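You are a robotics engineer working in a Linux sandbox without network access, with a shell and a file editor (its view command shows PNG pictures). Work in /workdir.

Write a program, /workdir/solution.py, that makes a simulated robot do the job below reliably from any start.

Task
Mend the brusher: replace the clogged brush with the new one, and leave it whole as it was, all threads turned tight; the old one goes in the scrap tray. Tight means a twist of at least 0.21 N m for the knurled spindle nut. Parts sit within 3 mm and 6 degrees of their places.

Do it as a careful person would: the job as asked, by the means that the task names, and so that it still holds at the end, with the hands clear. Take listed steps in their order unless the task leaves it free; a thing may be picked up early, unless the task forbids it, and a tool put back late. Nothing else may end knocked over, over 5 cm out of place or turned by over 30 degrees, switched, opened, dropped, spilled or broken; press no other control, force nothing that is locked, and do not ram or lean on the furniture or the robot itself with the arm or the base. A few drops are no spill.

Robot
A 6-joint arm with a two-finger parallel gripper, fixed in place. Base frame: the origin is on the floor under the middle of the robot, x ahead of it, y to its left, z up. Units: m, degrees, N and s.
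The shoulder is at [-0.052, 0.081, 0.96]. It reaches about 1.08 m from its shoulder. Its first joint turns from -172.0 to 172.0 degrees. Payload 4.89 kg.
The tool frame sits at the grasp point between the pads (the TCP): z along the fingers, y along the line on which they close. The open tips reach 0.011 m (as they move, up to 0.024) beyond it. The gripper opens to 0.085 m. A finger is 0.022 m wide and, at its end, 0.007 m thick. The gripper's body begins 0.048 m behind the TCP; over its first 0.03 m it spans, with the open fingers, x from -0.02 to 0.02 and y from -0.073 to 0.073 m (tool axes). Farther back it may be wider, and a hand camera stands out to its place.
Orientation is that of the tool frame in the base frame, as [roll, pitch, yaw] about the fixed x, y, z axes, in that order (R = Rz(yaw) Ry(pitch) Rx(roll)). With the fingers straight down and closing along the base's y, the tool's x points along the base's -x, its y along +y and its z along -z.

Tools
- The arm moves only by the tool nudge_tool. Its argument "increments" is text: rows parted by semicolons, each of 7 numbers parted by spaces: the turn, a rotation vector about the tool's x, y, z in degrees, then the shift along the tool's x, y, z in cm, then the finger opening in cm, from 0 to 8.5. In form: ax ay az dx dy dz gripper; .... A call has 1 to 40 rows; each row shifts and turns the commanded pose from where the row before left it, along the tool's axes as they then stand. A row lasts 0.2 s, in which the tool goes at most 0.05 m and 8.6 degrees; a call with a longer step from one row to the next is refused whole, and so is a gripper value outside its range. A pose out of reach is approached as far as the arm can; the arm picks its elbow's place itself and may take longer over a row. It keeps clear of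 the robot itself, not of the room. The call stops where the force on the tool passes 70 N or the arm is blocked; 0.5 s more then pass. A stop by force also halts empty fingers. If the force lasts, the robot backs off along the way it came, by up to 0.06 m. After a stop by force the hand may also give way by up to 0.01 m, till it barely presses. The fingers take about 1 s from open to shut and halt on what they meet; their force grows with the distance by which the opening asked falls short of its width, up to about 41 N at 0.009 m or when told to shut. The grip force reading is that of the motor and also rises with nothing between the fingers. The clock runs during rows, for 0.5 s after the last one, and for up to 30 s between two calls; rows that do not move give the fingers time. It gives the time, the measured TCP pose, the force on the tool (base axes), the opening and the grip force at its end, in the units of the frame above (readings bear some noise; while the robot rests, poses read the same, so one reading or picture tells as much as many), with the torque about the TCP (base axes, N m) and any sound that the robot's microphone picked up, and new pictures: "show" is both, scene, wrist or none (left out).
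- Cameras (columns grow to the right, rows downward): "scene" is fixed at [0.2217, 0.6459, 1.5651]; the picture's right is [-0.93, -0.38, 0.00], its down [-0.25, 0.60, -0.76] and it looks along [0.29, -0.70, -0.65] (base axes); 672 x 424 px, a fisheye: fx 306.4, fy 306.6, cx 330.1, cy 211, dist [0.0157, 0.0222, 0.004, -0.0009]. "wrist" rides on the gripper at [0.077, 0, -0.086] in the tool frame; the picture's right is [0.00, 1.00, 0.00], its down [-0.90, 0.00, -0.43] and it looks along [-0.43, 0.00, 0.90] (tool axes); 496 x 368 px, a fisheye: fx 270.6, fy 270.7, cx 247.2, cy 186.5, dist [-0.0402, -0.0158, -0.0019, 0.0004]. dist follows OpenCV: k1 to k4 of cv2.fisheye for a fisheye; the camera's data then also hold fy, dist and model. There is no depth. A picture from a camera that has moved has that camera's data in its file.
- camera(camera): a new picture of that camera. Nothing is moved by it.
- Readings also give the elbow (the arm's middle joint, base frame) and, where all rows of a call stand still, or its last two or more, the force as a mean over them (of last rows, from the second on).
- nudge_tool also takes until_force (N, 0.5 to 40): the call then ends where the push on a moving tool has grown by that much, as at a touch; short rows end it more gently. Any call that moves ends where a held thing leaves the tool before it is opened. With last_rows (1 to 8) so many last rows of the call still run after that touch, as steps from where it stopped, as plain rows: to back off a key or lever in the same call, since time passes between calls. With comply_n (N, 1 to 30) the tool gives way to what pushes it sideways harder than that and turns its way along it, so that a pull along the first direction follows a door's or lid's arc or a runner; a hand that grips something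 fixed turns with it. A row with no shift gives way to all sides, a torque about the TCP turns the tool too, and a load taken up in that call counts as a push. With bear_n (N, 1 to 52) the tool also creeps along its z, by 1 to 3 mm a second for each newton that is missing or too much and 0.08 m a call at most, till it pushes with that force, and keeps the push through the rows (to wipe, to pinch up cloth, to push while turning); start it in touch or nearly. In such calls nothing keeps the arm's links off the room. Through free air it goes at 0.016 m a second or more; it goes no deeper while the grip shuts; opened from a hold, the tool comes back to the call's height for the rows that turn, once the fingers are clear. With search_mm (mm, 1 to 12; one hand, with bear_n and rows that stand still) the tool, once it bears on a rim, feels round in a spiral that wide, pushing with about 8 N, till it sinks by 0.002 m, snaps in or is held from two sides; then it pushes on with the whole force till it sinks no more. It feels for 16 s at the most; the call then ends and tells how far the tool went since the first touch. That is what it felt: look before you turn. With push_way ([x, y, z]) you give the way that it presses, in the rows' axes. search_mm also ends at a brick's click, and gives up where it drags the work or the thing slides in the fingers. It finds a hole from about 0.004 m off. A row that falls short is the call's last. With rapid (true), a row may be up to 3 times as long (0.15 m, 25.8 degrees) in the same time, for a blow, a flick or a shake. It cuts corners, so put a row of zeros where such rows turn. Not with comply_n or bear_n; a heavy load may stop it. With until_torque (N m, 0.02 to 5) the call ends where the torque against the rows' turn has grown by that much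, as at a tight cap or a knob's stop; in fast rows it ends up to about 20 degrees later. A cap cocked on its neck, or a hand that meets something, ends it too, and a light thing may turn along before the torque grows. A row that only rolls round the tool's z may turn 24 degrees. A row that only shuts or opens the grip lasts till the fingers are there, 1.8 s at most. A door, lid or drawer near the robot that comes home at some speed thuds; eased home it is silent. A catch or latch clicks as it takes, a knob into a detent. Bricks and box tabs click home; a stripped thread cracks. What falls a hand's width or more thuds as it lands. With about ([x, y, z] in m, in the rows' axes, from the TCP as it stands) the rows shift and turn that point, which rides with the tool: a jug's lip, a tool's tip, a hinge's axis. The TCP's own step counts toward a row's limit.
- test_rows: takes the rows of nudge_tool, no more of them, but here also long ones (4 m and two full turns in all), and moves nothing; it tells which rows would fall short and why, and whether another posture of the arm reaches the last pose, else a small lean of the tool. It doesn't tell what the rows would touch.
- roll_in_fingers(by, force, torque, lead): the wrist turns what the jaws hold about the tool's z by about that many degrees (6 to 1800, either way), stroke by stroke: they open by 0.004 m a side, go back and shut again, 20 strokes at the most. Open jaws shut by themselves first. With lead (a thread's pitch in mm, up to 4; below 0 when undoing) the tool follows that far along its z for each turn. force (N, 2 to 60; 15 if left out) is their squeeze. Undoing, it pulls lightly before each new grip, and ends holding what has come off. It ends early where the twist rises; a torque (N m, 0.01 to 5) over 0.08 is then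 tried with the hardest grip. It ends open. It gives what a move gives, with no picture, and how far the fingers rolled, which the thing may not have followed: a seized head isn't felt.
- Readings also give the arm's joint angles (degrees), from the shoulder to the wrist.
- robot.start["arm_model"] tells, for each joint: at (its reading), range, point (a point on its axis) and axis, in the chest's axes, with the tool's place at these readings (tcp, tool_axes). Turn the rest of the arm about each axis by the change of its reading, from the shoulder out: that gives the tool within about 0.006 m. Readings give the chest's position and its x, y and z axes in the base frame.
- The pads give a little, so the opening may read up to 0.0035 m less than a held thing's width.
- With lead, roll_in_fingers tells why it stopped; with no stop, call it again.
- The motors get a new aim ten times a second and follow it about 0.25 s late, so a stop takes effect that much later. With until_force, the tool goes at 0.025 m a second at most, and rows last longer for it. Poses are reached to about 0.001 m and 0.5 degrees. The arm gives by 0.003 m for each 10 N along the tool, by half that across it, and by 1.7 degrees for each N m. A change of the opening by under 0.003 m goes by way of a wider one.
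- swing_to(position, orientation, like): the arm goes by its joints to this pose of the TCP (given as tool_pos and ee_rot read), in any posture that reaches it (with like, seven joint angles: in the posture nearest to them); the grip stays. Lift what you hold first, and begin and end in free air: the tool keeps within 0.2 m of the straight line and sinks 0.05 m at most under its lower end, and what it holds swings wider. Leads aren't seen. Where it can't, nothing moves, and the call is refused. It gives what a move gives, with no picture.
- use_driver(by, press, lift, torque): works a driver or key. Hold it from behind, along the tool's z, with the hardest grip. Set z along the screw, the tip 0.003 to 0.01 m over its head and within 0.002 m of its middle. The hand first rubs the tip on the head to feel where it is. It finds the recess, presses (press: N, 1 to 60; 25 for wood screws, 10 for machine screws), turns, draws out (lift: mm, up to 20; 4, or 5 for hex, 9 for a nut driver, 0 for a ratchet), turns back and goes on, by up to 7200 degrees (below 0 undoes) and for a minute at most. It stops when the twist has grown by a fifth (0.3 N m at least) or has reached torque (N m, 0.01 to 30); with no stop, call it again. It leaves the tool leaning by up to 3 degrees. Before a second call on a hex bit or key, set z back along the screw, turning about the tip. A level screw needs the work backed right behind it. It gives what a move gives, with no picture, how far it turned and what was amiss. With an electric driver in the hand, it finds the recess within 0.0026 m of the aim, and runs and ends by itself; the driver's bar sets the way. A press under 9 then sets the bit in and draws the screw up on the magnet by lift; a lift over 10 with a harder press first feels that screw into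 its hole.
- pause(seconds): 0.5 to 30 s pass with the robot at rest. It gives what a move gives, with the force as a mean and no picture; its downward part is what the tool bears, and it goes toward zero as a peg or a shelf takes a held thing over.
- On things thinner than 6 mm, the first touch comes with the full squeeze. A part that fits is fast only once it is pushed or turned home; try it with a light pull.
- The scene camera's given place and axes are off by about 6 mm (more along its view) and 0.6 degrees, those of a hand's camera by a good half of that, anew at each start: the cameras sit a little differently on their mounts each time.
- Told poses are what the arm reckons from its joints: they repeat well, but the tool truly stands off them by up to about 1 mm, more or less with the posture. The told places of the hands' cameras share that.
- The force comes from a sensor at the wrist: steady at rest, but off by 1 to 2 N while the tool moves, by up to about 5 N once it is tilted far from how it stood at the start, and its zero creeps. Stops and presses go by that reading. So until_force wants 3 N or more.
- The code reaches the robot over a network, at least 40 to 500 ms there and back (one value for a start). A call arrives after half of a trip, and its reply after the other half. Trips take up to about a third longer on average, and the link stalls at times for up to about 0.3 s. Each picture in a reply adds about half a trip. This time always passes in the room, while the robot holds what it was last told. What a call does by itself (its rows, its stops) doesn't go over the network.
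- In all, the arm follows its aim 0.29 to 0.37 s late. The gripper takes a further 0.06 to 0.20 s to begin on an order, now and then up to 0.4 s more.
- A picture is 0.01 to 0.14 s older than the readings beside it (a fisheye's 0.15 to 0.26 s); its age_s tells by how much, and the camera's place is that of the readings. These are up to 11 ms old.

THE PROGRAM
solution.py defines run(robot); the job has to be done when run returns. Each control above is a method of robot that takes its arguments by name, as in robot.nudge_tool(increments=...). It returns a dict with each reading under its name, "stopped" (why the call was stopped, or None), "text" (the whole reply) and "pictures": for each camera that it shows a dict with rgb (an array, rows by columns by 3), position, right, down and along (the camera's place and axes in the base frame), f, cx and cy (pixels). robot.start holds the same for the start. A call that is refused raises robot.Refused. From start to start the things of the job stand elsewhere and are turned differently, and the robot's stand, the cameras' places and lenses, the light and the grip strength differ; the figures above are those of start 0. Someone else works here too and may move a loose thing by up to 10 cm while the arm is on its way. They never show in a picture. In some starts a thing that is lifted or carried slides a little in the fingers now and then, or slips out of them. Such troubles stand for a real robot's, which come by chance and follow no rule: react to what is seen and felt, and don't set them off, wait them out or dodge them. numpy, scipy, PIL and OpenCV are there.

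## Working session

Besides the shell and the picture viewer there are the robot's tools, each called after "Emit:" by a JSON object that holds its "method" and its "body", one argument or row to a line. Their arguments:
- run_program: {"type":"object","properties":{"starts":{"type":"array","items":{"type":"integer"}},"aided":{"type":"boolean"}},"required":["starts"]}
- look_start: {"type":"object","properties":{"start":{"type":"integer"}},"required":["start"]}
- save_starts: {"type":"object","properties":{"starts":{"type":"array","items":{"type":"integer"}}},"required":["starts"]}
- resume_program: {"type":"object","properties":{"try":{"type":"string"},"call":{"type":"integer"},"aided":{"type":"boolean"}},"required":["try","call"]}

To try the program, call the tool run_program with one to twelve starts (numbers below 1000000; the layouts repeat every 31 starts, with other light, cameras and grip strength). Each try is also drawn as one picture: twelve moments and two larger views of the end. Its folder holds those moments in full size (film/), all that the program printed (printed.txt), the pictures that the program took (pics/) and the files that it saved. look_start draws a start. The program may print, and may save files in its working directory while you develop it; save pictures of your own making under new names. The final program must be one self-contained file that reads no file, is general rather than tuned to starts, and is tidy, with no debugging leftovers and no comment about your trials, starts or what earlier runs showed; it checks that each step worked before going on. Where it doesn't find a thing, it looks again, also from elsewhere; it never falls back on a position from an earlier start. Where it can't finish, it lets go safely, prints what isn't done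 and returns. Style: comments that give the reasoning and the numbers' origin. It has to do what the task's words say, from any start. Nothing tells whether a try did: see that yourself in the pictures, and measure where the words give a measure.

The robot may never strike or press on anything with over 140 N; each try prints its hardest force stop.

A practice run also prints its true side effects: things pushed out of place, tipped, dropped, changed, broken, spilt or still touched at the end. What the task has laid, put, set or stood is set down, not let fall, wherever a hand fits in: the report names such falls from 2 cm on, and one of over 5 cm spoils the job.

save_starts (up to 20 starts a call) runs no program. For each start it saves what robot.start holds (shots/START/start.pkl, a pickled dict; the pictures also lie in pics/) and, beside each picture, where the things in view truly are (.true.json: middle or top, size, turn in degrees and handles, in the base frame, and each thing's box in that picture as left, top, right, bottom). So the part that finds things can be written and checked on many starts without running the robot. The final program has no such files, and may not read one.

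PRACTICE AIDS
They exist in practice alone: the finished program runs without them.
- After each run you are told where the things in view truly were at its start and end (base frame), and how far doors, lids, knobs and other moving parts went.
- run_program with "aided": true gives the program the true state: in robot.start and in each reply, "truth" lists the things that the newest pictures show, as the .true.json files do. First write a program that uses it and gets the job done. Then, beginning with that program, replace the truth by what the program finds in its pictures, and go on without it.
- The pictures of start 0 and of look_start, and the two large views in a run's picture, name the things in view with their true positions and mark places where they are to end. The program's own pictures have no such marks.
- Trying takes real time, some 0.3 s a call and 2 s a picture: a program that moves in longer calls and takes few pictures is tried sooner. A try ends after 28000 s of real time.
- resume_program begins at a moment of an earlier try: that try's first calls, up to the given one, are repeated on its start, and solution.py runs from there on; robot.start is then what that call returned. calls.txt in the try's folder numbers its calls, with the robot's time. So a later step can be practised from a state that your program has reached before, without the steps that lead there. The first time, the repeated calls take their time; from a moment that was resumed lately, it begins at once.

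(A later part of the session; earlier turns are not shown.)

View /workdir/tmp/m.png

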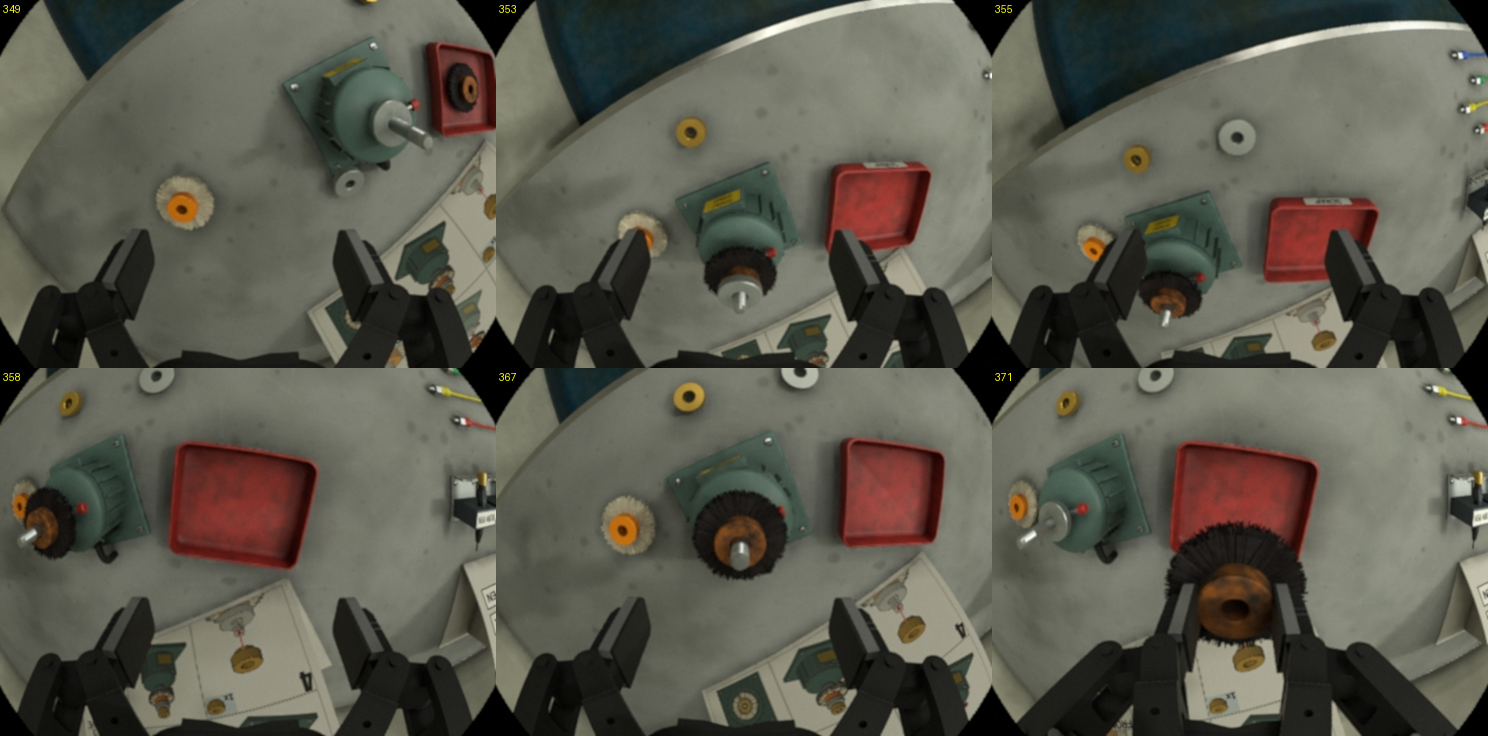

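```bash
cd /workdir && sed -n 1,450p src/main.py
```

```text
"""Replace the brusher's clogged brush.

The stack on the locked spindle is, from below: brush, clamp flange, knurled nut. The program
  1. finds the brusher, and measures the spindle's place and the wrist camera's mount together,
  2. unscrews the nut, parks it and the flange on the bench and lays the old brush in the tray,
  3. fits the new brush and the flange, screws the nut down and tightens it by the wrist's torque.
Loose things are looked at anew right before each grip, and held things before each fit.

Lengths are in m, angles in degrees, places in the base frame. A part's place is the middle of its top face.
"""
from collections import namedtuple
from functools import cached_property

import cv2
import numpy as np
from scipy.optimize import least_squares
from scipy.spatial.transform import Rotation

UP = np.array([0.0, 0.0, 1.0])
GRAIN = 0.03                # of the pictures, as a gradient in shares of white per pixel

# The workplace, as measured on it.
NUT_OVER_BENCH = 0.143      # top of the seated nut, which is flush with the spindle's tip
PITCH = 0.00175             # M12, right-hand
THREAD = 0.009              # how far the nut rises before it comes off
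BORE = 0.0065               # radius of the hole through every part
TRAY_SIZE = np.array([0.14, 0.12])
TRAY_HEIGHT = 0.03
TRAY_FLOOR = 0.004

# The hand.
OPEN = 0.085
SQUEEZE = 0.013             # the grip is hardest from 0.009 short of the width, and the pads give 0.0035
PLAY = 0.016                # the fingers pass a part this much wider than it is
BITE = 0.008                # the fingertips reach this far past the middle of what they grip
TRAVEL = 0.06               # TCP over the spindle's tip: a held brush then clears it by 0.02
SWING = 150                 # a stroke runs between these readings of the last joint, whose range is 170
TILTS = np.arange(-60.0, 61.0, 2.5)    # beyond these the camera or the wrist meets the bench

Pose = namedtuple("Pose", "middle axis")                  # of a part; the axis points out of its top face
Grip = namedtuple("Grip", "place heading tilt width")     # of the hand on a part


class Mishap(Exception):
    """Something went wrong that a new look and a new try may put right."""


class GaveUp(Exception):
    """The job can't be finished."""


class Part:
    """A ring-shaped part.

    seat: how far its top lies under the spindle's tip when it is fitted.
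    rights: the greatest lean from which it falls back on its foot.
    shape: its cylinders from the top down, as (radius, length, colour).
    either_way: it doesn't matter which face is up.
    """

    def __init__(self, name, seat, rights, shape, either_way=False):
        self.name, self.seat, self.rights, self.either_way = name, seat, rights, either_way
        self.radii, self.lengths = np.array([cylinder[:2] for cylinder in shape]).T
        self.colours = [cylinder[2] for cylinder in shape]
        self.rim, self.radius, self.height = self.radii[0], self.radii.max(), self.lengths.sum()
        self.offsets = (self.height + self.lengths) / 2 - self.lengths.cumsum()    # of their middles from the part's
        self.cylinders = list(zip(self.radii, self.lengths, self.offsets))

    def extents(self, axis):
        """How far each cylinder reaches above and below its own middle."""
        rise = np.minimum(abs(axis[..., 2:]), 1.0)
        return self.lengths / 2 * rise + self.radii * np.sqrt(1 - rise ** 2)

    def below(self, axis):
        """How far the part reaches below its middle."""
        return (self.extents(axis) - self.offsets * axis[..., 2:]).max(-1)

    def upright(self, top):
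        return Pose(top - self.height / 2 * UP, UP)

    def top(self, pose):
        return pose.middle + self.height / 2 * pose.axis


NUT = Part("spindle nut", 0.0, 35, [(0.0155, 0.012, "brass"), (0.0105, 0.005, "brass")])
FLANGE = Part("clamp flange", 0.017, 60, [(0.0195, 0.010, "grey")], either_way=True)
OLD_BRUSH = Part("clogged brush", 0.027, 68, [(0.0176, 0.012, None), (0.0355, 0.010, "dark"), (0.0176, 0.002, None)],
                 either_way=True)
NEW_BRUSH = Part("new brush", 0.027, 68, [(0.0176, 0.012, "orange"), (0.0355, 0.010, "pale"), (0.0176, 0.002, "orange")])


# ---------------------------------------------------------------- geometry

def ramp(x, zero, one):
    """A soft threshold: 0 at `zero`, 1 at `one`."""
    return np.clip((x - zero) / (one - zero), 0.0, 1.0)


def way(heading):
    """Level unit vectors with the given headings."""
    angle = np.radians(heading)
    return np.stack([np.cos(angle), np.sin(angle), np.zeros_like(angle)], -1)


def unit(vectors):
    return vectors / (np.linalg.norm(vectors, axis=-1, keepdims=True) + 1e-12)


def lean(axis):
    """The angle between an axis and the upright."""
    return np.degrees(np.arccos(np.clip(axis[..., 2], -1.0, 1.0)))


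def at_height(place, z):
    return np.array([place[0], place[1], z])


def apart(a, b):
    """Level distance."""
    return np.linalg.norm((a - b)[..., :2], axis=-1)


def corners(xs, ys, zs):
    return np.array([[x, y, z] for x in xs for y in ys for z in zs])


def level_grid(middle, half, step):
    ticks = np.arange(-round(half / step), round(half / step) + 1) * step
    x, y = np.meshgrid(ticks, ticks)
    return middle + np.stack([x, y, np.zeros_like(x)], -1)


def tool_axes(heading, tilt=0.0):
    """Fingers down, the wrist camera looking along `heading`, the fingertips tilted that way by `tilt`."""
    ahead, angle = way(heading), np.radians(tilt)[..., None]
    across, along = np.cross(UP, ahead), np.sin(angle) * ahead - np.cos(angle) * UP
    return np.stack([np.cross(across, along), across, along], -1)


def tip_length(gap):
    """How far the fingertips reach beyond the TCP. They swing on links, from 0.024 when shut to 0.011 when open."""
    return np.sqrt(0.0571 ** 2 - (gap / 2 - 0.005) ** 2) - 0.0325


def fingertips(width):
    """The fingertips' corners in the tool frame, as they close on a width."""
    return corners((-0.011, 0.011), (-width / 2 - 0.007, width / 2 + 0.007), (tip_length(width),))


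def hand_outline(gap):
    """Points on the hand behind the fingertips, in the tool frame."""
    half, tip, ring = gap / 2, tip_length(gap), way(np.arange(0.0, 360.0, 30.0))
    return np.vstack([corners((-0.011, 0.011), (-half - 0.016, half + 0.016), (tip - 0.03,)),       # fingers
                      corners((-0.02, 0.02), (-half - 0.028, half + 0.028), (tip - 0.052,)),        # knuckles
                      corners((-0.02, 0.02), np.linspace(-0.073, 0.073, 7), (-0.048,)),             # linkage
                      corners((0.065, 0.088), (-0.025, 0.0, 0.025), (-0.085,)),                     # camera
                      0.045 * ring - 0.08 * UP, 0.06 * ring - 0.13 * UP])                           # housing


# ---------------------------------------------------------------- pictures

class View:
    """One fisheye picture: its geometry, and maps of how well each pixel fits each colour."""

    def __init__(self, picture):
        u, _, vt = np.linalg.svd(np.array([picture[k] for k in ("right", "down", "along")], float))
        self.place = self.told_place = np.array(picture["position"], float)
        self.axes = self.told_axes = u @ vt
        self.focal = np.array([picture["f"], picture["fy"]], float)
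        self.centre = np.array([picture["cx"], picture["cy"]], float)
        self.lens = np.array([1.0, *picture["dist"]])[::-1]
        # Bench, walls and paper are the bright, plain pixels: making them white removes cast and exposure.
        rgb = picture["rgb"].astype(np.float32)
        pixels = rgb[::3, ::3].reshape(-1, 3)
        light = pixels.mean(1)
        plain = (light >= np.percentile(light, 60)) & (np.ptp(pixels, axis=1) < 0.3 * light)
        self.rgb = rgb / np.median(pixels[plain] if plain.any() else pixels, axis=0).clip(1)
        self.colours = self._classify(cv2.GaussianBlur(self.rgb, (0, 0), 0.8))
        self.clear = np.ones(rgb.shape[:2], np.float32)

    @staticmethod
    def _classify(rgb):
        """The thresholds lie between these measured shares of r, g, b: brass .43 .37 .20, hub .53 .35 .12,
        tray .50 .25 .25, housing .30 .36 .34, bench .33 .33 .33; clogged bristles have a fifth of its light."""
        light = rgb.mean(2)
        r, g, b = np.moveaxis(rgb / (3 * light[..., None] + 0.03), 2, 0)
        yellowish = ramp(r - b, 0.07, 0.13) * ramp(g - b, 0.04, 0.09) * ramp(light, 0.2, 0.35)
        tint = np.maximum(abs(r - g), abs(g - b))
        return {
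            "brass": yellowish * ramp(r - g, 0.14, 0.10),
            "orange": yellowish * ramp(r - g, 0.06, 0.10),
            "red": ramp(r - g, 0.08, 0.14) * ramp(g - b, 0.08, 0.04) * ramp(light, 0.1, 0.2),
            "green": ramp(g - r, 0.015, 0.04) * ramp(b - g, 0.04, 0.015) * ramp(light, 0.1, 0.2) * ramp(light, 0.95, 0.75),
            "dark": ramp(light, 0.42, 0.28) * ramp(g - r, 0.06, 0.03),
            "grey": ramp(tint, 0.055, 0.03) * ramp(light, 0.3, 0.45),
            "pale": ramp(tint, 0.10, 0.07) * ramp(light, 0.35, 0.5),
        }

    @cached_property
    def edges(self):
        """The gradient at twice its angle, so that its sign drops out; of length 1 on the ridge of any clear edge."""
        gx, gy = gradients(self.rgb)
        energy = (gx * gx + gy * gy).sum(2) + GRAIN ** 2
        weight = 1 / np.sqrt(energy * cv2.dilate(energy, np.ones((5, 5), np.uint8)))
        return np.dstack([(gx * gx - gy * gy).sum(2) * weight, (2 * gx * gy).sum(2) * weight])

    def remount(self, mount):
        """Correct the told camera by a shift and a rotation vector (rad), both in its own axes."""
        self.place = self.told_place + mount[:3] @ self.told_axes
        self.axes = Rotation.from_rotvec(mount[3:]).as_matrix() @ self.told_axes

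    def hide(self, points):
        """Leave out of account whatever lies behind the hull of these points."""
        cv2.fillConvexPoly(self.clear, cv2.convexHull(self.project(points).astype(np.int32)), 0.0)

    def project(self, points):
        q = (points - self.place) @ self.axes.T
        off_axis = np.hypot(q[..., 0], q[..., 1]) + 1e-12
        angle = np.minimum(np.arctan2(off_axis, q[..., 2]), 1.5)    # the lens model folds back beyond 90 degrees
        bent = angle * np.polyval(self.lens, angle ** 2)
        return q[..., :2] * (bent / off_axis)[..., None] * self.focal + self.centre

    def ray(self, pixel):
        v = (np.asarray(pixel, float) - self.centre) / self.focal
        bent = angle = np.hypot(*v) + 1e-12
        for _ in range(8):
            angle = bent / np.polyval(self.lens, angle ** 2)
        return np.array([*(v / bent * np.sin(angle)), np.cos(angle)]) @ self.axes

    def sample(self, image, points, smoothing=cv2.INTER_LINEAR):
        """The image's values at a 2-D array of points; 0 outside the picture."""
        uv = self.project(points).astype(np.float32)
        return cv2.remap(image, uv[..., 0], uv[..., 1], smoothing)

    def share(self, colour, rings):
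        """For each ring of points, the share of its visible ones that have the colour. At least 40 % must show."""
        seen = self.sample(self.clear, rings)
        hits = (self.sample(self.colours[colour], rings) * seen).sum(-1)
        return hits / np.maximum(seen.sum(-1), 0.4 * seen.shape[-1])


def gradients(image):
    smooth = cv2.GaussianBlur(image, (0, 0), 0.7)
    return [cv2.Sobel(smooth, cv2.CV_32F, *order, scale=0.125) for order in ((1, 0), (0, 1))]


def peaks(score, least, spacing, most):
    """Rows and columns of the highest local maxima."""
    score = score.astype(np.float32)
    rows, cols = np.nonzero((score >= cv2.dilate(score, np.ones((spacing, spacing), np.uint8))) & (score > least))
    order = np.argsort(-score[rows, cols])[:most]
    return list(zip(rows[order], cols[order]))


def find_brusher(view):
    """The nut's top, roughly, or None.

    Each brass spot is tried at all distances against the rings that the brusher shows on its near side:
    nut, black bristles, housing, foot plate, bench. The leaflet's drawings lack the black bristles.
    """
    rings = (("brass", 0.011, 0.005, 180), ("dark", 0.030, 0.039, 100), ("green", 0.045, 0.085, 100),
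             ("green", 0.055, 0.135, 100), ("grey", 0.082, NUT_OVER_BENCH, 100))
    best, found = 0.25, None    # the brusher scores 0.3 to 0.9, anything else under 0.1
    for row, col in peaks(cv2.GaussianBlur(view.colours["brass"] * view.clear, (0, 0), 4), 0.15, 7, 80):
        tops = view.place + np.geomspace(0.15, 1.5, 70)[:, None] * view.ray((col, row)) + 0.005 * UP
        facing = np.degrees(np.arctan2(view.place[1] - tops[:, 1], view.place[0] - tops[:, 0]))
        score = np.ones(len(tops))
        for colour, radius, depth, spread in rings:
            arc = way(facing[:, None] + np.linspace(-spread, spread, 15))
            score *= view.share(colour, tops[:, None] + radius * arc - depth * UP)
        score = np.convolve(score, np.ones(3) / 3, "same")
        if score.max() > best:
            best, found = score.max(), score ** 3 @ tops / (score ** 3).sum()
    return found


def colour_fit(view, part, top):
    """How well the colours that the upright part shows from above fit the picture round `top`, 0 to 1."""
    ring, inner, fit = way(np.arange(0.0, 360.0, 15.0)), BORE, 1.0
    for radius, depth, colour in zip(part.radii, part.lengths.cumsum() - part.lengths, part.colours):
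        if colour and radius > inner:
            fit = min(fit, view.share(colour, (top + (0.45 * inner + 0.55 * radius) * ring - depth * UP)[None])[0])
        inner = radius
    return fit


def match_rings(view, part, middle, within):
    """The best places for the part's top in the level plane through `middle`, as (score, place).

    Redrawn on that plane, bore and rim are two concentric circles of known size. They are matched by the
    direction of the edges alone, which holds in glare and shade and for the grey flange on the grey bench.
    """
    step = 0.001
    grid = level_grid(middle, within + 0.025, step)
    gx, gy = gradients(view.sample(view.rgb, grid))
    weight = (view.sample(view.clear, grid) > 0.99) / ((gx * gx + gy * gy).sum(2) + GRAIN ** 2)
    cos_edge, sin_edge = (gx * gx - gy * gy).sum(2) * weight, (2 * gx * gy).sum(2) * weight
    x, y, _ = np.moveaxis(level_grid(np.zeros(3), 0.023, step), 2, 0)
    doubled = 2 * np.arctan2(y, x)
    match = (apart(grid, middle) <= within).astype(float)
    for radius in (BORE, part.rim):
        band = np.exp(-0.5 * ((np.hypot(x, y) - radius) / 0.0006) ** 2)
        band /= band.sum()
        match *= np.sqrt(np.maximum(cv2.filter2D(cos_edge, -1, band * np.cos(doubled))
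                                    + cv2.filter2D(sin_edge, -1, band * np.sin(doubled)), 0))
    return [(match[peak], grid[peak]) for peak in peaks(match, 0.1, 9, 12)]


def find_part(view, part, middle, within):
    """The part's top, if it shows near `middle` and at that height; else None."""
    best, found = 0.42, None    # the parts score 0.6 to 0.95, anything else under 0.4
    for match, top in match_rings(view, part, middle, within):
        score = match * min(1.4 * colour_fit(view, part, top), 1.0)    # glare may bleach a third of a ring
        if score > best:
            best, found = score, top
    return None if found is None else centre_on_edges(view, part, found)


def centre_on_edges(view, part, top):
    """Refine a part's top to some 0.3 mm: fit the two circles to the steepest edges along 72 spokes."""
    spokes = way(np.arange(0.0, 360.0, 5.0))
    offsets = np.linspace(-0.002, 0.002, 41)
    radii = np.array([BORE, part.rim])
    for _ in range(3):
        terms, shifts = [], []
        for is_rim, radius in enumerate(radii):
            points = top + (radius + offsets)[None, :, None] * spokes[:, None]
            profile = cv2.GaussianBlur(view.sample(view.rgb, points, cv2.INTER_CUBIC), (0, 0), 2.5, sigmaY=0.8)
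            slope = np.gradient(profile, axis=1)
            # Out of the dark bore the picture always gets lighter; beyond the rim may lie anything.
            edge = (np.linalg.norm(slope, axis=2) if is_rim else slope[..., 0]).argmax(1)
            good = (edge > 2) & (edge < len(offsets) - 3) & (view.sample(view.clear, points).min(1) > 0.99)
            terms += [[*spoke[:2], 1 - is_rim, is_rim] for spoke in spokes[good]]
            shifts += list(offsets[edge[good]] * 1000)
        if len(terms) < 30:
            return None
        fit = least_squares(lambda mm: np.r_[np.array(terms) @ mm - shifts, 0.1 * mm], np.zeros(4),
                            loss="cauchy", f_scale=0.25).x / 1000
        top, radii = top + [fit[0], fit[1], 0.0], radii + fit[2:]
    return top


def wire_frame(radius, length, offset):
    """Points on the edges of a cylinder on the z axis, seen from the side of +x, and the edges' directions."""
    ring, count = way(np.arange(7.5, 360.0, 15.0)), int(length / 0.003) + 1
    flank = (offset + ((np.arange(count) + 0.5) / count - 0.5) * length)[:, None] * UP
    points = [radius * ring + (offset + side * length / 2) * UP for side in (-1, 1)]
    points += [flank + [0.0, side * radius, 0.0] for side in (-1, 1)]
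    return np.vstack(points), np.vstack([np.cross(UP, ring)] * 2 + [np.tile(UP, (2 * count, 1))])


def pierces(cylinders, points, eyes, behind=False):
    """For each eye and point: whether the line of sight meets a cylinder before the point, or also behind it."""
    sight = eyes[:, None] - points
    nearest = -(points[:, :2] * sight[..., :2]).sum(-1) / ((sight[..., :2] ** 2).sum(-1) + 1e-12)
    hit = np.zeros(nearest.shape, bool)
    for radius, length, offset in cylinders:    # shrunk a little, so that points on them don't count
        ends = [(offset + side * (length / 2 - 0.0002) - points[:, 2]) / (sight[..., 2] + 1e-12) for side in (-1, 1)]
        enter, leave = np.maximum(np.minimum(*ends), -1.0 * behind), np.maximum(*ends)
        closest = points[:, :2] + np.minimum(np.maximum(nearest, enter), leave)[..., None] * sight[..., :2]
        hit |= (leave > enter) & (np.hypot(closest[..., 0], closest[..., 1]) < radius - 0.0004)
    return hit


def pose_fit(view, part, middles, axes, blur):
    """How well each pose fits the picture, 0 to 1: edges where the part's visible edges are, its colour just
    inside its outline and not just outside. The edges alone would be drawn to shadows and to the knurl's glints."""
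    across = unit(np.cross(axes, view.place - middles))
    frames = np.stack([np.cross(across, axes), across, axes], 1)    # z is the part's axis, x points to the camera
    eyes = (frames @ (view.place - middles)[..., None])[..., 0]

    def placed(points):
        return middles[:, None] + points @ frames

    def share(colour, cylinders, margin, hidden):
        points = np.vstack([wire_frame(r + margin, max(length + 2 * margin, 0), offset)[0] for r, length, offset in cylinders])
        seen = ~hidden(points) * view.sample(view.clear, placed(points))
        return (seen * view.sample(view.colours[colour], placed(points))).sum(1) / (seen.sum(1) + 1)

    wires = [wire_frame(*cylinder) for cylinder in part.cylinders] + [[a[:48:2] for a in wire_frame(BORE, part.height, 0)]]
    points, directions = (np.vstack(a) for a in zip(*wires))
    step = view.project(placed(points + 0.001 * directions)) - view.project(placed(points))
    doubled = 2 * np.arctan2(step[..., 1], step[..., 0])
    edges = view.sample(cv2.GaussianBlur(view.edges, (0, 0), blur), placed(points))
    seen = ~pierces(part.cylinders, points, eyes) * view.sample(view.clear, placed(points))
    along = -(edges[..., 0] * np.cos(doubled) + edges[..., 1] * np.sin(doubled))
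    fit = np.maximum((along * seen).sum(1), 0) / (seen.sum(1) + 0.1 * len(points))
    for colour in set(part.colours) - {None}:
        own = [cylinder for cylinder, its in zip(part.cylinders, part.colours) if its == colour]
        others = [cylinder for cylinder in part.cylinders if cylinder not in own]
        fit *= share(colour, own, -0.002, lambda points: pierces(others, points, eyes)) ** 2
        if colour not in ("grey", "pale"):    # the bench has these too
            fit *= (1 - share(colour, own, 0.002, lambda points: pierces(own, points, eyes, behind=True))) ** 2
    return fit


def find_pose(views, part, middle, axes=None, tries=600):
    """The pose within some 0.01 of `middle` that fits all views best, as (score, pose).

    Rival guesses, one for each axis (26 all round, if none is given), each move to the mean of their best
    random variants. From round to round the variants get finer and the weakest rivals drop out.
    """
    if axes is None:
        axes = unit(np.delete(corners(*[(-1.0, 0.0, 1.0)] * 3), 13, axis=0))
    rivals, random = np.array([[*middle, *axis] for axis in axes]), np.random.default_rng(0)
    for shrink in 0.8 ** np.arange(13):
        count = tries // len(rivals)
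        variants = rivals[:, None] + shrink * np.repeat([0.004, 0.2], 3) * random.normal(size=(len(rivals), count, 6))
        flat = variants.reshape(-1, 6)
        scores = np.mean([pose_fit(view, part, flat[:, :3], unit(flat[:, 3:]), 2.5 * shrink) for view in views], 0)
        scores = scores.reshape(len(rivals), count)
        best = np.arange(len(rivals))[:, None], np.argsort(-scores)[:, :count // 12 + 2]
        merits = scores[best].mean(1)
        rivals = variants[best].mean(1)[np.argsort(-merits)[:int(0.74 * len(rivals) + 0.5)]]
        rivals[:, 3:] = unit(rivals[:, 3:])
    return merits.max(), Pose(rivals[0, :3], rivals[0, 3:])


class Tray:
    def __init__(self, middle, heading):
        self.middle, self.sides = middle, way(np.array([heading, heading + 90.0]))
        self.floor = middle + TRAY_FLOOR * UP

    def beyond_rim(self, places):
        """How far the places lie outside the rim; negative inside."""
        return (abs((places - self.middle) @ self.sides.T) - TRAY_SIZE / 2).max(-1)


def find_tray(view, middle, within):
    """The tray, as a red rectangle with no red round it, or None. Seen at half its height, the near wall's
    foot and the far wall's rim stand out alike, so the middle is true. Hidden parts count neither way."""
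    step = 0.004
    grid = level_grid(middle + TRAY_HEIGHT / 2 * UP, within + 0.11, step)
    red = (2 * view.sample(view.colours["red"], grid) - 1) * view.sample(view.clear, grid)
    best, found = 0.45, None    # 1 if it shows whole, 0.5 if half of it does
    for heading in np.arange(0.0, 180.0, 6.0):
        beyond = Tray(np.zeros(3), heading).beyond_rim(level_grid(np.zeros(3), 0.12, step))
        inside, around = beyond < 0, (beyond > 0.002) & (beyond < 0.02)
        match = cv2.filter2D(red, -1, 0.6 * inside / inside.sum() - 0.4 * around / around.sum(),
                             borderType=cv2.BORDER_CONSTANT) * (apart(grid, middle) <= within)
        if match.max() > best:
            best = match.max()
            found = Tray(at_height(grid[np.unravel_index(match.argmax(), match.shape)], middle[2]), heading)
    return found


def bare_bench(view, middle, half):
    """A grid on the bench, and how far each of its points is from anything that isn't bare bench."""
    step = 0.004
    grid = level_grid(middle, half, step)
```

```bash
cd /workdir && sed -n 450,900p src/main.py
```

```text
    grid = level_grid(middle, half, step)
    bare = view.sample(view.colours["grey"] * view.clear, grid) > 0.5
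    bare = cv2.medianBlur(np.pad(bare, 2).astype(np.uint8), 3)    # stains are no obstacles
    return grid, cv2.distanceTransform(bare, cv2.DIST_L2, 5)[2:-2, 2:-2] * step


# ---------------------------------------------------------------- the arm

class Arm:
    """Moves in base coordinates on top of the relative rows of nudge_tool."""

    def __init__(self, robot):
        self.robot, self.reading = robot, robot.start
        self.opening = OPEN
        self.aim, self.aim_axes = self.place, self.axes    # the commanded pose, from which the rows count
        self.mount = np.zeros(6)                           # the wrist camera's measured mounting error
        camera = View(robot.start["pictures"]["wrist"])
        self.to_camera = camera.axes @ (camera.place - self.place)    # from the TCP, in the camera's axes
        model = robot.start["arm_model"]
        base, shoulder, _, elbow, wrist1, wrist2, wrist3 = np.array(model["point"])
        lateral, wrist2_axis = np.array(model["axis"])[[1, 5]]
        self.base = base + robot.start["chest position"]
        self.sideways = (wrist2 - base) @ lateral
        self.length = sum(np.linalg.norm(np.cross(link, lateral)) for link in (elbow - shoulder, wrist1 - elbow))
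        self.wrist_length = abs((wrist3 - wrist2) @ wrist2_axis)
        self.hand_length = np.linalg.norm(np.cross(model["tcp"] - wrist2, wrist2_axis))

    @property
    def place(self):
        return np.array(self.reading["tool_pos"])

    @property
    def axes(self):
        return Rotation.from_euler("xyz", self.reading["ee_rot"], degrees=True).as_matrix()

    @property
    def heading(self):
        """The commanded heading, counted on through full turns as the last joint does."""
        by_joints = self.reading["joint angles"][0] - self.reading["joint angles"][-1]
        heading = np.degrees(np.arctan2(-self.aim_axes[0, 1], self.aim_axes[1, 1]))
        return by_joints + (heading - by_joints + 180) % 360 - 180

    @property
    def tilt(self):
        return np.degrees(np.arcsin(self.aim_axes[:, 2] @ way(self.heading)))

    def outward(self, place):
        """The first joint's angle for a place: at this heading the last joint is in the middle of its range."""
        x, y, _ = np.moveaxis(place - self.base, -1, 0)
        return np.degrees(np.arctan2(y, x) - np.arcsin(np.minimum(self.sideways / np.hypot(x, y), 1.0)))

    def wrist(self, place, axes):
        """The middles of the wrist's three housings for a pose of the tool, and whether the arm gets there:
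        with 0.012 of its length and 5 degrees of the last joint in hand."""
        third = place - self.hand_length * axes[..., 2]
        lateral = way(self.outward(third) + 90)
        back = unit(np.cross(axes[..., 2], lateral))
        second = third - self.wrist_length * back
        first = second - self.sideways * lateral
        reached = ((np.linalg.norm(first - self.base, axis=-1) < self.length - 0.012)
                   & ((back * axes[..., 0]).sum(-1) < -np.cos(np.radians(165))))
        return np.stack([first, second, third], -2), reached

    def within_reach(self, place):
        """The place, drawn in toward the robot until the upright hand gets there."""
        for _ in range(100):
            if self.wrist(place, tool_axes(self.outward(place)))[1]:
                break
            place = place - 0.01 * way(self.outward(place))
        return place

    def _send(self, rows, **options):
        text = "; ".join(" ".join(f"{v:.4f}" for v in (*turn, *(100 * shift), 100 * self.opening))
                         for turn, shift in rows)
        self.reading = self.robot.nudge_tool(increments=text, **options)
        return self.reading["stopped"]

    def _follow(self, poses, **options):
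        """Run through the poses, a row each. Returns why it was stopped, or None."""
        for first in range(0, len(poses), 40):
            rows = []
            for place, axes in poses[first:first + 40]:
                rows.append((Rotation.from_matrix(self.aim_axes.T @ axes).as_rotvec(degrees=True).round(4),
                             self.aim_axes.T @ (place - self.aim)))
                self.aim, self.aim_axes = place, axes
            stopped = self._send(rows, **options)
            if stopped:
                self.aim, self.aim_axes = self.place, self.axes
                return stopped
        return None

    def move(self, place, heading=None, tilt=None, speed=0.15):
        """A straight move through free air, eased in and out, that ends at rest."""
        start = np.array([*self.aim, self.heading, self.tilt])
        end = np.array([*place, start[3] if heading is None else heading, start[4] if tilt is None else tilt])
        change = end - start
        # Easing makes the fastest row 1.5 times the mean: that stays under the limits of 0.05 and 8.6 degrees.
        count = int(max(np.linalg.norm(change[:3]) / (0.2 * speed), np.hypot(*change[3:]) / 5.2)) + 1
        shares = np.minimum(np.arange(1, count + 3) / count, 1.0)
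        steps = [start + share * share * (3 - 2 * share) * change for share in shares]
        stopped = self._follow([(step[:3], tool_axes(*step[3:])) for step in steps])
        if stopped:
            raise Mishap(stopped)
        # What is left between aim and reading is put down to the aim, so that the next move makes up for it.
        miss = self.place - self.aim
        trust = 1.0 if np.linalg.norm(miss) > 0.002 else 0.6
        twist = Rotation.from_matrix(self.axes @ self.aim_axes.T).as_rotvec()
        self.aim, self.aim_axes = self.aim + trust * miss, Rotation.from_rotvec(trust * twist).as_matrix() @ self.aim_axes

    def feel(self, z, force=4.0, step=0.002):
        """Go straight down or up to the height z, but stop at a touch. Returns whether there was one.
        The stop comes 0.3 s late, so 0.002 a row adds no more than some 7 N."""
        start, axes = self.aim, self.aim_axes
        heights = np.linspace(start[2], z, int(abs(z - start[2]) / step) + 2)[1:]
        stopped = self._follow([(at_height(start, height), axes) for height in heights], until_force=force)
        if stopped and "on the row's line" in stopped:
            self.aim, self.aim_axes = at_height(start, self.place[2]), axes
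        elif stopped:
            raise Mishap(stopped)
        return bool(stopped)

    def roll(self, angle, advance=0.0, step=24.0, **options):
        """Turn about the fingers' axis, clockwise from above, and go along it. Returns why it stopped, or None."""
        count = int(np.ceil(abs(angle) / step))
        return self._follow([(self.aim + share * advance * self.aim_axes[:, 2],
                              self.aim_axes @ Rotation.from_euler("z", share * angle, degrees=True).as_matrix())
                             for share in np.minimum(np.arange(1, count + 2) / count, 1.0)], **options)

    def turn_to(self, heading):
        """Roll the upright hand to a heading, quicker than a move would."""
        if abs(self.heading - heading) > 0.1:
            stopped = self.roll(self.heading - heading)
            if stopped:
                raise Mishap(stopped)

    def ease(self):
        """After a call that bears, the aim lies beyond the tool by what the arm gives: take that back."""
        give = self.axes @ ([0.00015, 0.00015, 0.0003] * (self.axes.T @ self.reading["force"]))
        self.aim = self.place - give
        self._follow([(self.place, self.aim_axes)] * 2)

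    def seek_hole(self):
        """Feel round with the held part, which touches a pin, until the pin is in its hole."""
        stopped = self._follow([(self.aim, self.aim_axes)] * 4, bear_n=10, search_mm=4)
        if not stopped:
            self.ease()

    def fingers(self, opening):
        self.opening = np.clip(opening, 0.0, OPEN)
        self._follow([(self.aim, self.aim_axes)])

    def holds(self, width):
        return self.opening < width and abs(self.reading["finger_gap"] - width) < 0.004

    def wait(self, seconds):
        self.reading = self.robot.pause(seconds=seconds)

    def look(self, picture=None):
        """A view through the wrist camera, with the hand masked. The boxes trace its outline in the pictures."""
        view = View(picture or self.robot.camera(camera="wrist")["pictures"]["wrist"])
        view.told_place = self.place + self.to_camera @ view.told_axes    # so that eye and hand share one frame
        view.remount(self.mount)
        inner, tip = self.reading["finger_gap"] / 2 - 0.002, tip_length(self.reading["finger_gap"]) + 0.002
        boxes = [corners((-0.035, 0.035), (-0.04, 0.04), (-0.085, -0.072))]
        for side in (-1, 1):
            boxes.append(corners((-0.012, 0.012), (side * inner, side * (inner + 0.013)), (tip - 0.045, tip)))
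            boxes.append(np.vstack([corners((-0.02, 0.02), (side * inner, side * (inner + 0.028)), (tip - 0.052,)),
                                    corners((-0.02, 0.02), (side * 0.015, side * 0.075), (-0.08,))]))
        for box in boxes:
            view.hide(self.place + box @ self.axes.T)
        return view


# ---------------------------------------------------------------- the job

class Job:
    def __init__(self, robot):
        self.robot, self.arm = robot, Arm(robot)
        self.spindle = None     # the middle of its tip
        self.tray = None
        self.seen = {}          # each part's last known pose
        self.fallen = set()     # the parts that may now lie any way up
        self.missed = []        # the closing directions of grips that have just failed
        self.held = None
        self.in_hand = None     # the held part's pose in the tool frame
        self.width = OPEN       # of what was gripped last

    @property
    def bench(self):
        return self.spindle[2] - NUT_OVER_BENCH

    @property
    def outward(self):
        return self.arm.outward(self.spindle)

    def near_spindle(self, ahead, left):
        """A place on the bench, as the robot sees it from the spindle."""
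        return at_height(self.spindle + ahead * way(self.outward) + left * way(self.outward + 90), self.bench)

    def on_spindle(self, part):
        return part in self.seen and apart(self.seen[part].middle, self.spindle) < 0.005

    def floor_under(self, place):
        in_tray = self.tray is not None and self.tray.beyond_rim(place) < 0
        return self.bench + TRAY_FLOOR * in_tray

    def over_floor(self, part, pose):
        """How far the part's lowest point is above the bench or the tray's floor."""
        return pose.middle[2] - part.below(pose.axis) - self.floor_under(pose.middle)

    # ---- finding the spindle

    def spot_brusher(self):
        """Yield rough places of the nut: first from the start's pictures, then from a look round."""
        arm, pictures = self.arm, self.robot.start["pictures"]
        home = arm.place
        yield find_brusher(arm.look(pictures["wrist"]))
        yield find_brusher(View(pictures["scene"]))
        # Drawn in to 0.45 from the robot's axis, the hand can turn and tilt clear of the room.
        lookout = home - max(apart(home, arm.base) - 0.45, 0) * way(arm.outward(home))
        for turn in (0, 45, 90, -45, -90):
            arm.move(lookout)
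            arm.move(lookout, arm.outward(lookout) + turn, 15)
            yield find_brusher(arm.look())
            yield find_brusher(View(self.robot.camera(camera="scene")["pictures"]["scene"]))

    def solve_spindle(self, sightings, height=None):
        """Fit the spindle's place and the camera's mount to all sightings (view, pixel, its error in px).
        Returns the worst miss in units of those errors."""
        spread = np.array([0.003] * 3 + [np.radians(0.35)] * 3)    # the mount's stated error

        def misses(x):
            out = [x[3:] / spread, [0.0 if height is None else (x[2] - height) / 0.0003]]
            for view, pixel, error in sightings:
                view.remount(x[3:])
                out.append((view.project(x[:3]) - pixel) / error)
            return np.concatenate(out)

        fit = least_squares(misses, np.r_[self.spindle, self.arm.mount], x_scale=0.001)
        self.spindle, self.arm.mount = fit.x[:3], fit.x[3:]
        return abs(fit.fun).max()

    def measure_spindle(self, rough, height):
        """Close in on the nut and measure it. Returns whether all that was seen and felt agrees."""
        arm, self.spindle, sightings = self.arm, rough, []
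        heading = self.outward
        # Two views from the start's height, which is known to be free, give the distance.
        for side in (-0.08, 0.08):
            arm.move(arm.within_reach(at_height(self.near_spindle(-0.11, side), height)), heading, 0)
            view = arm.look()
            top = find_brusher(view)
            if top is None:
                return False
            sightings.append((view, view.project(top), 3.0))
            self.spindle = top
        if self.solve_spindle(sightings) > 3:
            return False
        # A mounting error turns with the hand and the spindle doesn't: three headings tell them apart.
        sightings = []
        for over, turn in ((0.11, 0), (0.11, -120), (0.045, -120), (0.045, 120), (0.045, 0)):
            arm.move(arm.within_reach(self.spindle + over * UP))
            arm.turn_to(heading + turn)
            arm.wait(0.5)
            view = arm.look()
            top = find_part(view, NUT, self.spindle, 0.03)
            if top is None:
                return False
            sightings.append((view, view.project(top), 0.8))
            if len(sightings) > 1:
                self.solve_spindle(sightings)
        # Only a touch tells the nut's height from the camera's.
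        tip = tip_length(0.0)
        arm.fingers(0.0)
        arm.move(self.spindle + (tip + 0.015) * UP, heading, 0)
        touched = arm.feel(self.spindle[2] + tip - 0.015)
        worst = self.solve_spindle(sightings, arm.place[2] - tip) if touched else np.inf
        arm.move(self.spindle + TRAVEL * UP)
        arm.fingers(OPEN)
        return worst < 4

    def find_spindle(self):
        arm, height = self.arm, self.arm.place[2]
        for rough in self.spot_brusher():
            try:
                if rough is not None and self.measure_spindle(rough, height):
                    self.seen = {part: part.upright(self.spindle - part.seat * UP) for part in (NUT, FLANGE, OLD_BRUSH)}
                    return
            except Mishap as mishap:
                print(f"Looking again: {mishap}.")
            arm.mount, self.spindle = np.zeros(6), None
            arm.move(at_height(arm.within_reach(at_height(arm.place, height)), height))
        raise GaveUp("the brusher was not found")

    # ---- getting about

    def rise(self):
        """Straight up to the travelling height."""
        arm, z = self.arm, self.spindle[2] + TRAVEL
        if arm.aim[2] < z - 0.002:
            arm.move(at_height(arm.aim, z), speed=0.1)

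    def go_over(self, place, heading, tilt=0.0):
        """Travel to above a place. The hand turns while it is upright, as a tilted one would swing the wrist wide."""
        arm, goal = self.arm, at_height(place, self.spindle[2] + TRAVEL)
        self.rise()
        if max(abs(tilt), abs(arm.tilt)) > 2 and abs(heading - arm.heading) > 20:
            arm.move(arm.within_reach(arm.aim), tilt=0)
            arm.move(arm.within_reach(goal), heading, 0)
        arm.move(goal, heading, tilt)
        self.check_held()

    def look_down(self, place):
        """A view from the travelling height with `place` in its middle, and the held part masked."""
        arm = self.arm
        lookout = arm.within_reach(at_height(place, self.spindle[2] + TRAVEL))
        self.go_over(lookout, arm.outward(lookout))
        view = arm.look()
        if self.held:
            middle, axis = self.held_pose()
            frame = Rotation.align_vectors([axis], [UP])[0]
            view.hide(middle + frame.apply(np.vstack([wire_frame(radius + 0.004, length + 0.004, offset)[0]
                                                      for radius, length, offset in self.held.cylinders])))
        return view

    def look_round(self, place):
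        """Three views of a place from all sides, some 20 degrees off the vertical."""
        arm, views = self.arm, []
        for turn in (0, 115, -115):
            heading = arm.outward(place) + turn
            self.go_over(arm.within_reach(at_height(place, self.spindle[2] + TRAVEL) - 0.03 * way(heading)), arm.heading)
            arm.turn_to(heading)
            arm.wait(0.5)
            views.append(arm.look())
        return views

    # ---- finding loose things

    def lookouts(self, last):
        """Where a thing was last, then a tour of the bench on both sides of the brusher."""
        tour = [self.near_spindle(ahead, left) for ahead, left in
                ((-0.05, 0.0), (0.0, -0.2), (-0.15, -0.2), (-0.18, 0.0), (-0.15, 0.2), (0.0, 0.2), (0.0, 0.35), (0.0, -0.33))]
        return tour if last is None else [last] + sorted(tour, key=lambda place: apart(place, last))

    def behind_leaflet(self, place):
        """What shows on the bench's plane back there is a drawing on the leaflet."""
        return (place - self.spindle) @ way(self.outward) > 0.17

    def spot_upright(self, view, part, middle, within):
        """The pose of a part that stands on the bench or in the tray near `middle`, or None."""
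        top = find_part(view, part, at_height(middle, self.floor_under(middle) + part.height), within)
        if top is not None and self.floor_under(top) != self.floor_under(middle):
            top = find_part(view, part, at_height(top, self.floor_under(top) + part.height), 0.01)
        return None if top is None or self.behind_leaflet(top) else part.upright(top)

    def clues(self, view, part, place):
        """Places where a fallen part may be: its rings, and blobs of its colour, low down or on the brusher."""
        level = self.bench + part.height
        clues = [top - part.height / 2 * UP for _, top in match_rings(view, part, at_height(place, level), 0.3)[:3]]
        colour = next(filter(None, part.colours))
        blobs = view.colours[colour] * view.clear
        if colour == "grey":    # on the grey bench only its edges stand out
            blobs = cv2.erode(blobs, np.ones((7, 7), np.uint8)) * np.linalg.norm(view.edges, axis=2) ** 2
        for row, col in peaks(cv2.GaussianBlur(blobs, (0, 0), 330 * part.radius), 0.04, 15, 40):
            ray = view.ray((col, row))
            heights = np.array([self.bench + 0.015, *(self.spindle[2] + np.array([-0.045, -0.02, 0.005]))])
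            low, *high = view.place + ((heights - view.place[2]) / min(ray[2], -0.01))[:, None] * ray
            clues += [low] + [middle for middle in high if apart(middle, self.spindle) < 0.05]
        return [clue for clue in clues if apart(clue, place) < 0.3 and not self.behind_leaflet(clue)][:16]

    def spot_fallen(self, part, place):
        """The pose of a part that lies any way up near `place`, or None. One view can't tell height from
        distance, so the best guesses are checked from all sides."""
        view = self.look_down(place)
        guesses = [find_pose([view], part, clue, tries=260) for clue in self.clues(view, part, place)]
        for score, guess in sorted(guesses, key=lambda scored: -scored[0] * (1 + (part is FLANGE) * abs(scored[1].axis[2])))[:3]:
            if score > 0.1:
                score, pose = find_pose(self.look_round(guess.middle), part, guess.middle)
                room = NUT_OVER_BENCH + 0.01 if apart(pose.middle, self.spindle) < 0.07 else TRAY_HEIGHT + 0.005
                if score > (0.3 if part is FLANGE else 0.12) and -0.008 < self.over_floor(part, pose) < room:
                    return self.settle(part, pose)
        return None

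    def settle(self, part, pose):
        """Put a measured pose right by what must hold: the spindle centres a part, and the floor bears it."""
        middle, axis = pose
        if part is FLANGE and axis[2] < 0:
            axis = -axis
        flat = abs(axis[2]) > np.cos(np.radians(6))
        if apart(middle, self.spindle) < 0.005 and middle[2] - part.height / 2 < self.spindle[2] - 0.004:
            return Pose(at_height(self.spindle, middle[2]), np.sign(axis[2]) * UP)
        if self.over_floor(part, pose) < 0.003:
            axis = np.sign(axis[2]) * UP if flat else axis
            middle = at_height(middle, self.floor_under(middle) + part.below(axis))
            if axis[2] == 1:
                self.fallen.discard(part)
        return Pose(middle, axis)

    def locate(self, part):
        """Look where a part is now, and return its pose."""
        last = self.seen[part].middle if part in self.seen else None
        if part not in self.fallen and self.on_spindle(part):
            if colour_fit(self.look_down(self.spindle), part, part.top(self.seen[part])) > 0.5:
                return self.seen[part]
        elif part not in self.fallen:
            for place in self.lookouts(last):
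                pose = self.spot_upright(self.look_down(place), part, place, 0.3)
                if pose:
                    self.seen[part] = pose
                    return pose
        self.fallen.add(part)
        for place in self.lookouts(last):
            pose = self.spot_fallen(part, place)
            if pose:
                self.seen[part] = pose
                return pose
        raise GaveUp(f"the {part.name} was not found")

    def find_tray(self):
        for place in self.lookouts(self.tray and self.tray.middle):
            tray = find_tray(self.look_down(place), at_height(place, self.bench), 0.35)
            if tray is not None:
                self.tray = tray
                return tray
        raise GaveUp("the scrap tray was not found")

    def free_spot(self, part):
        """Bare bench near the brusher, on the robot's side, with room for the part and the open fingers."""
        for ahead, left in ((-0.11, 0.0), (-0.11, -0.15), (-0.11, 0.15)):
            middle = self.near_spindle(ahead, left)
            grid, room = bare_bench(self.look_down(middle), middle, 0.25)
            for other, pose in self.seen.items():    # flange and pale bristles pass for bench
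                if other is not part:
                    room = np.minimum(room, apart(grid, pose.middle) - other.radius)
            distance = apart(grid, self.spindle)
            usable = (room > part.radius + 0.025) & (distance > 0.12) & ((grid - self.spindle) @ way(self.outward) < 0)
            if usable.any():
                merit = np.where(usable, np.minimum(room, part.radius + 0.06) - 0.3 * distance, -np.inf)
                return grid[np.unravel_index(merit.argmax(), merit.shape)]
        raise GaveUp(f"no free place for the {part.name}")

    # ---- choosing how to hold a part

    def postures(self, place, heading, tilts):
        """Headings in steps of 15 degrees from `heading`, as far as the last joint goes, each with every tilt."""
        outward = self.arm.outward(place)
        turns = (heading - outward + np.arange(0.0, 360.0, 15.0) + 180) % 360 - 180
        return [grid.ravel() for grid in np.meshgrid(outward + turns[abs(turns) < 162], tilts)]

    def rate(self, part, width, places, headings, tilts):
        """The cost of each posture for handling a part: infinite if it is out of reach or the hand would touch
        something; else least where the hand has 0.015 of room, is upright and points outward."""
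```

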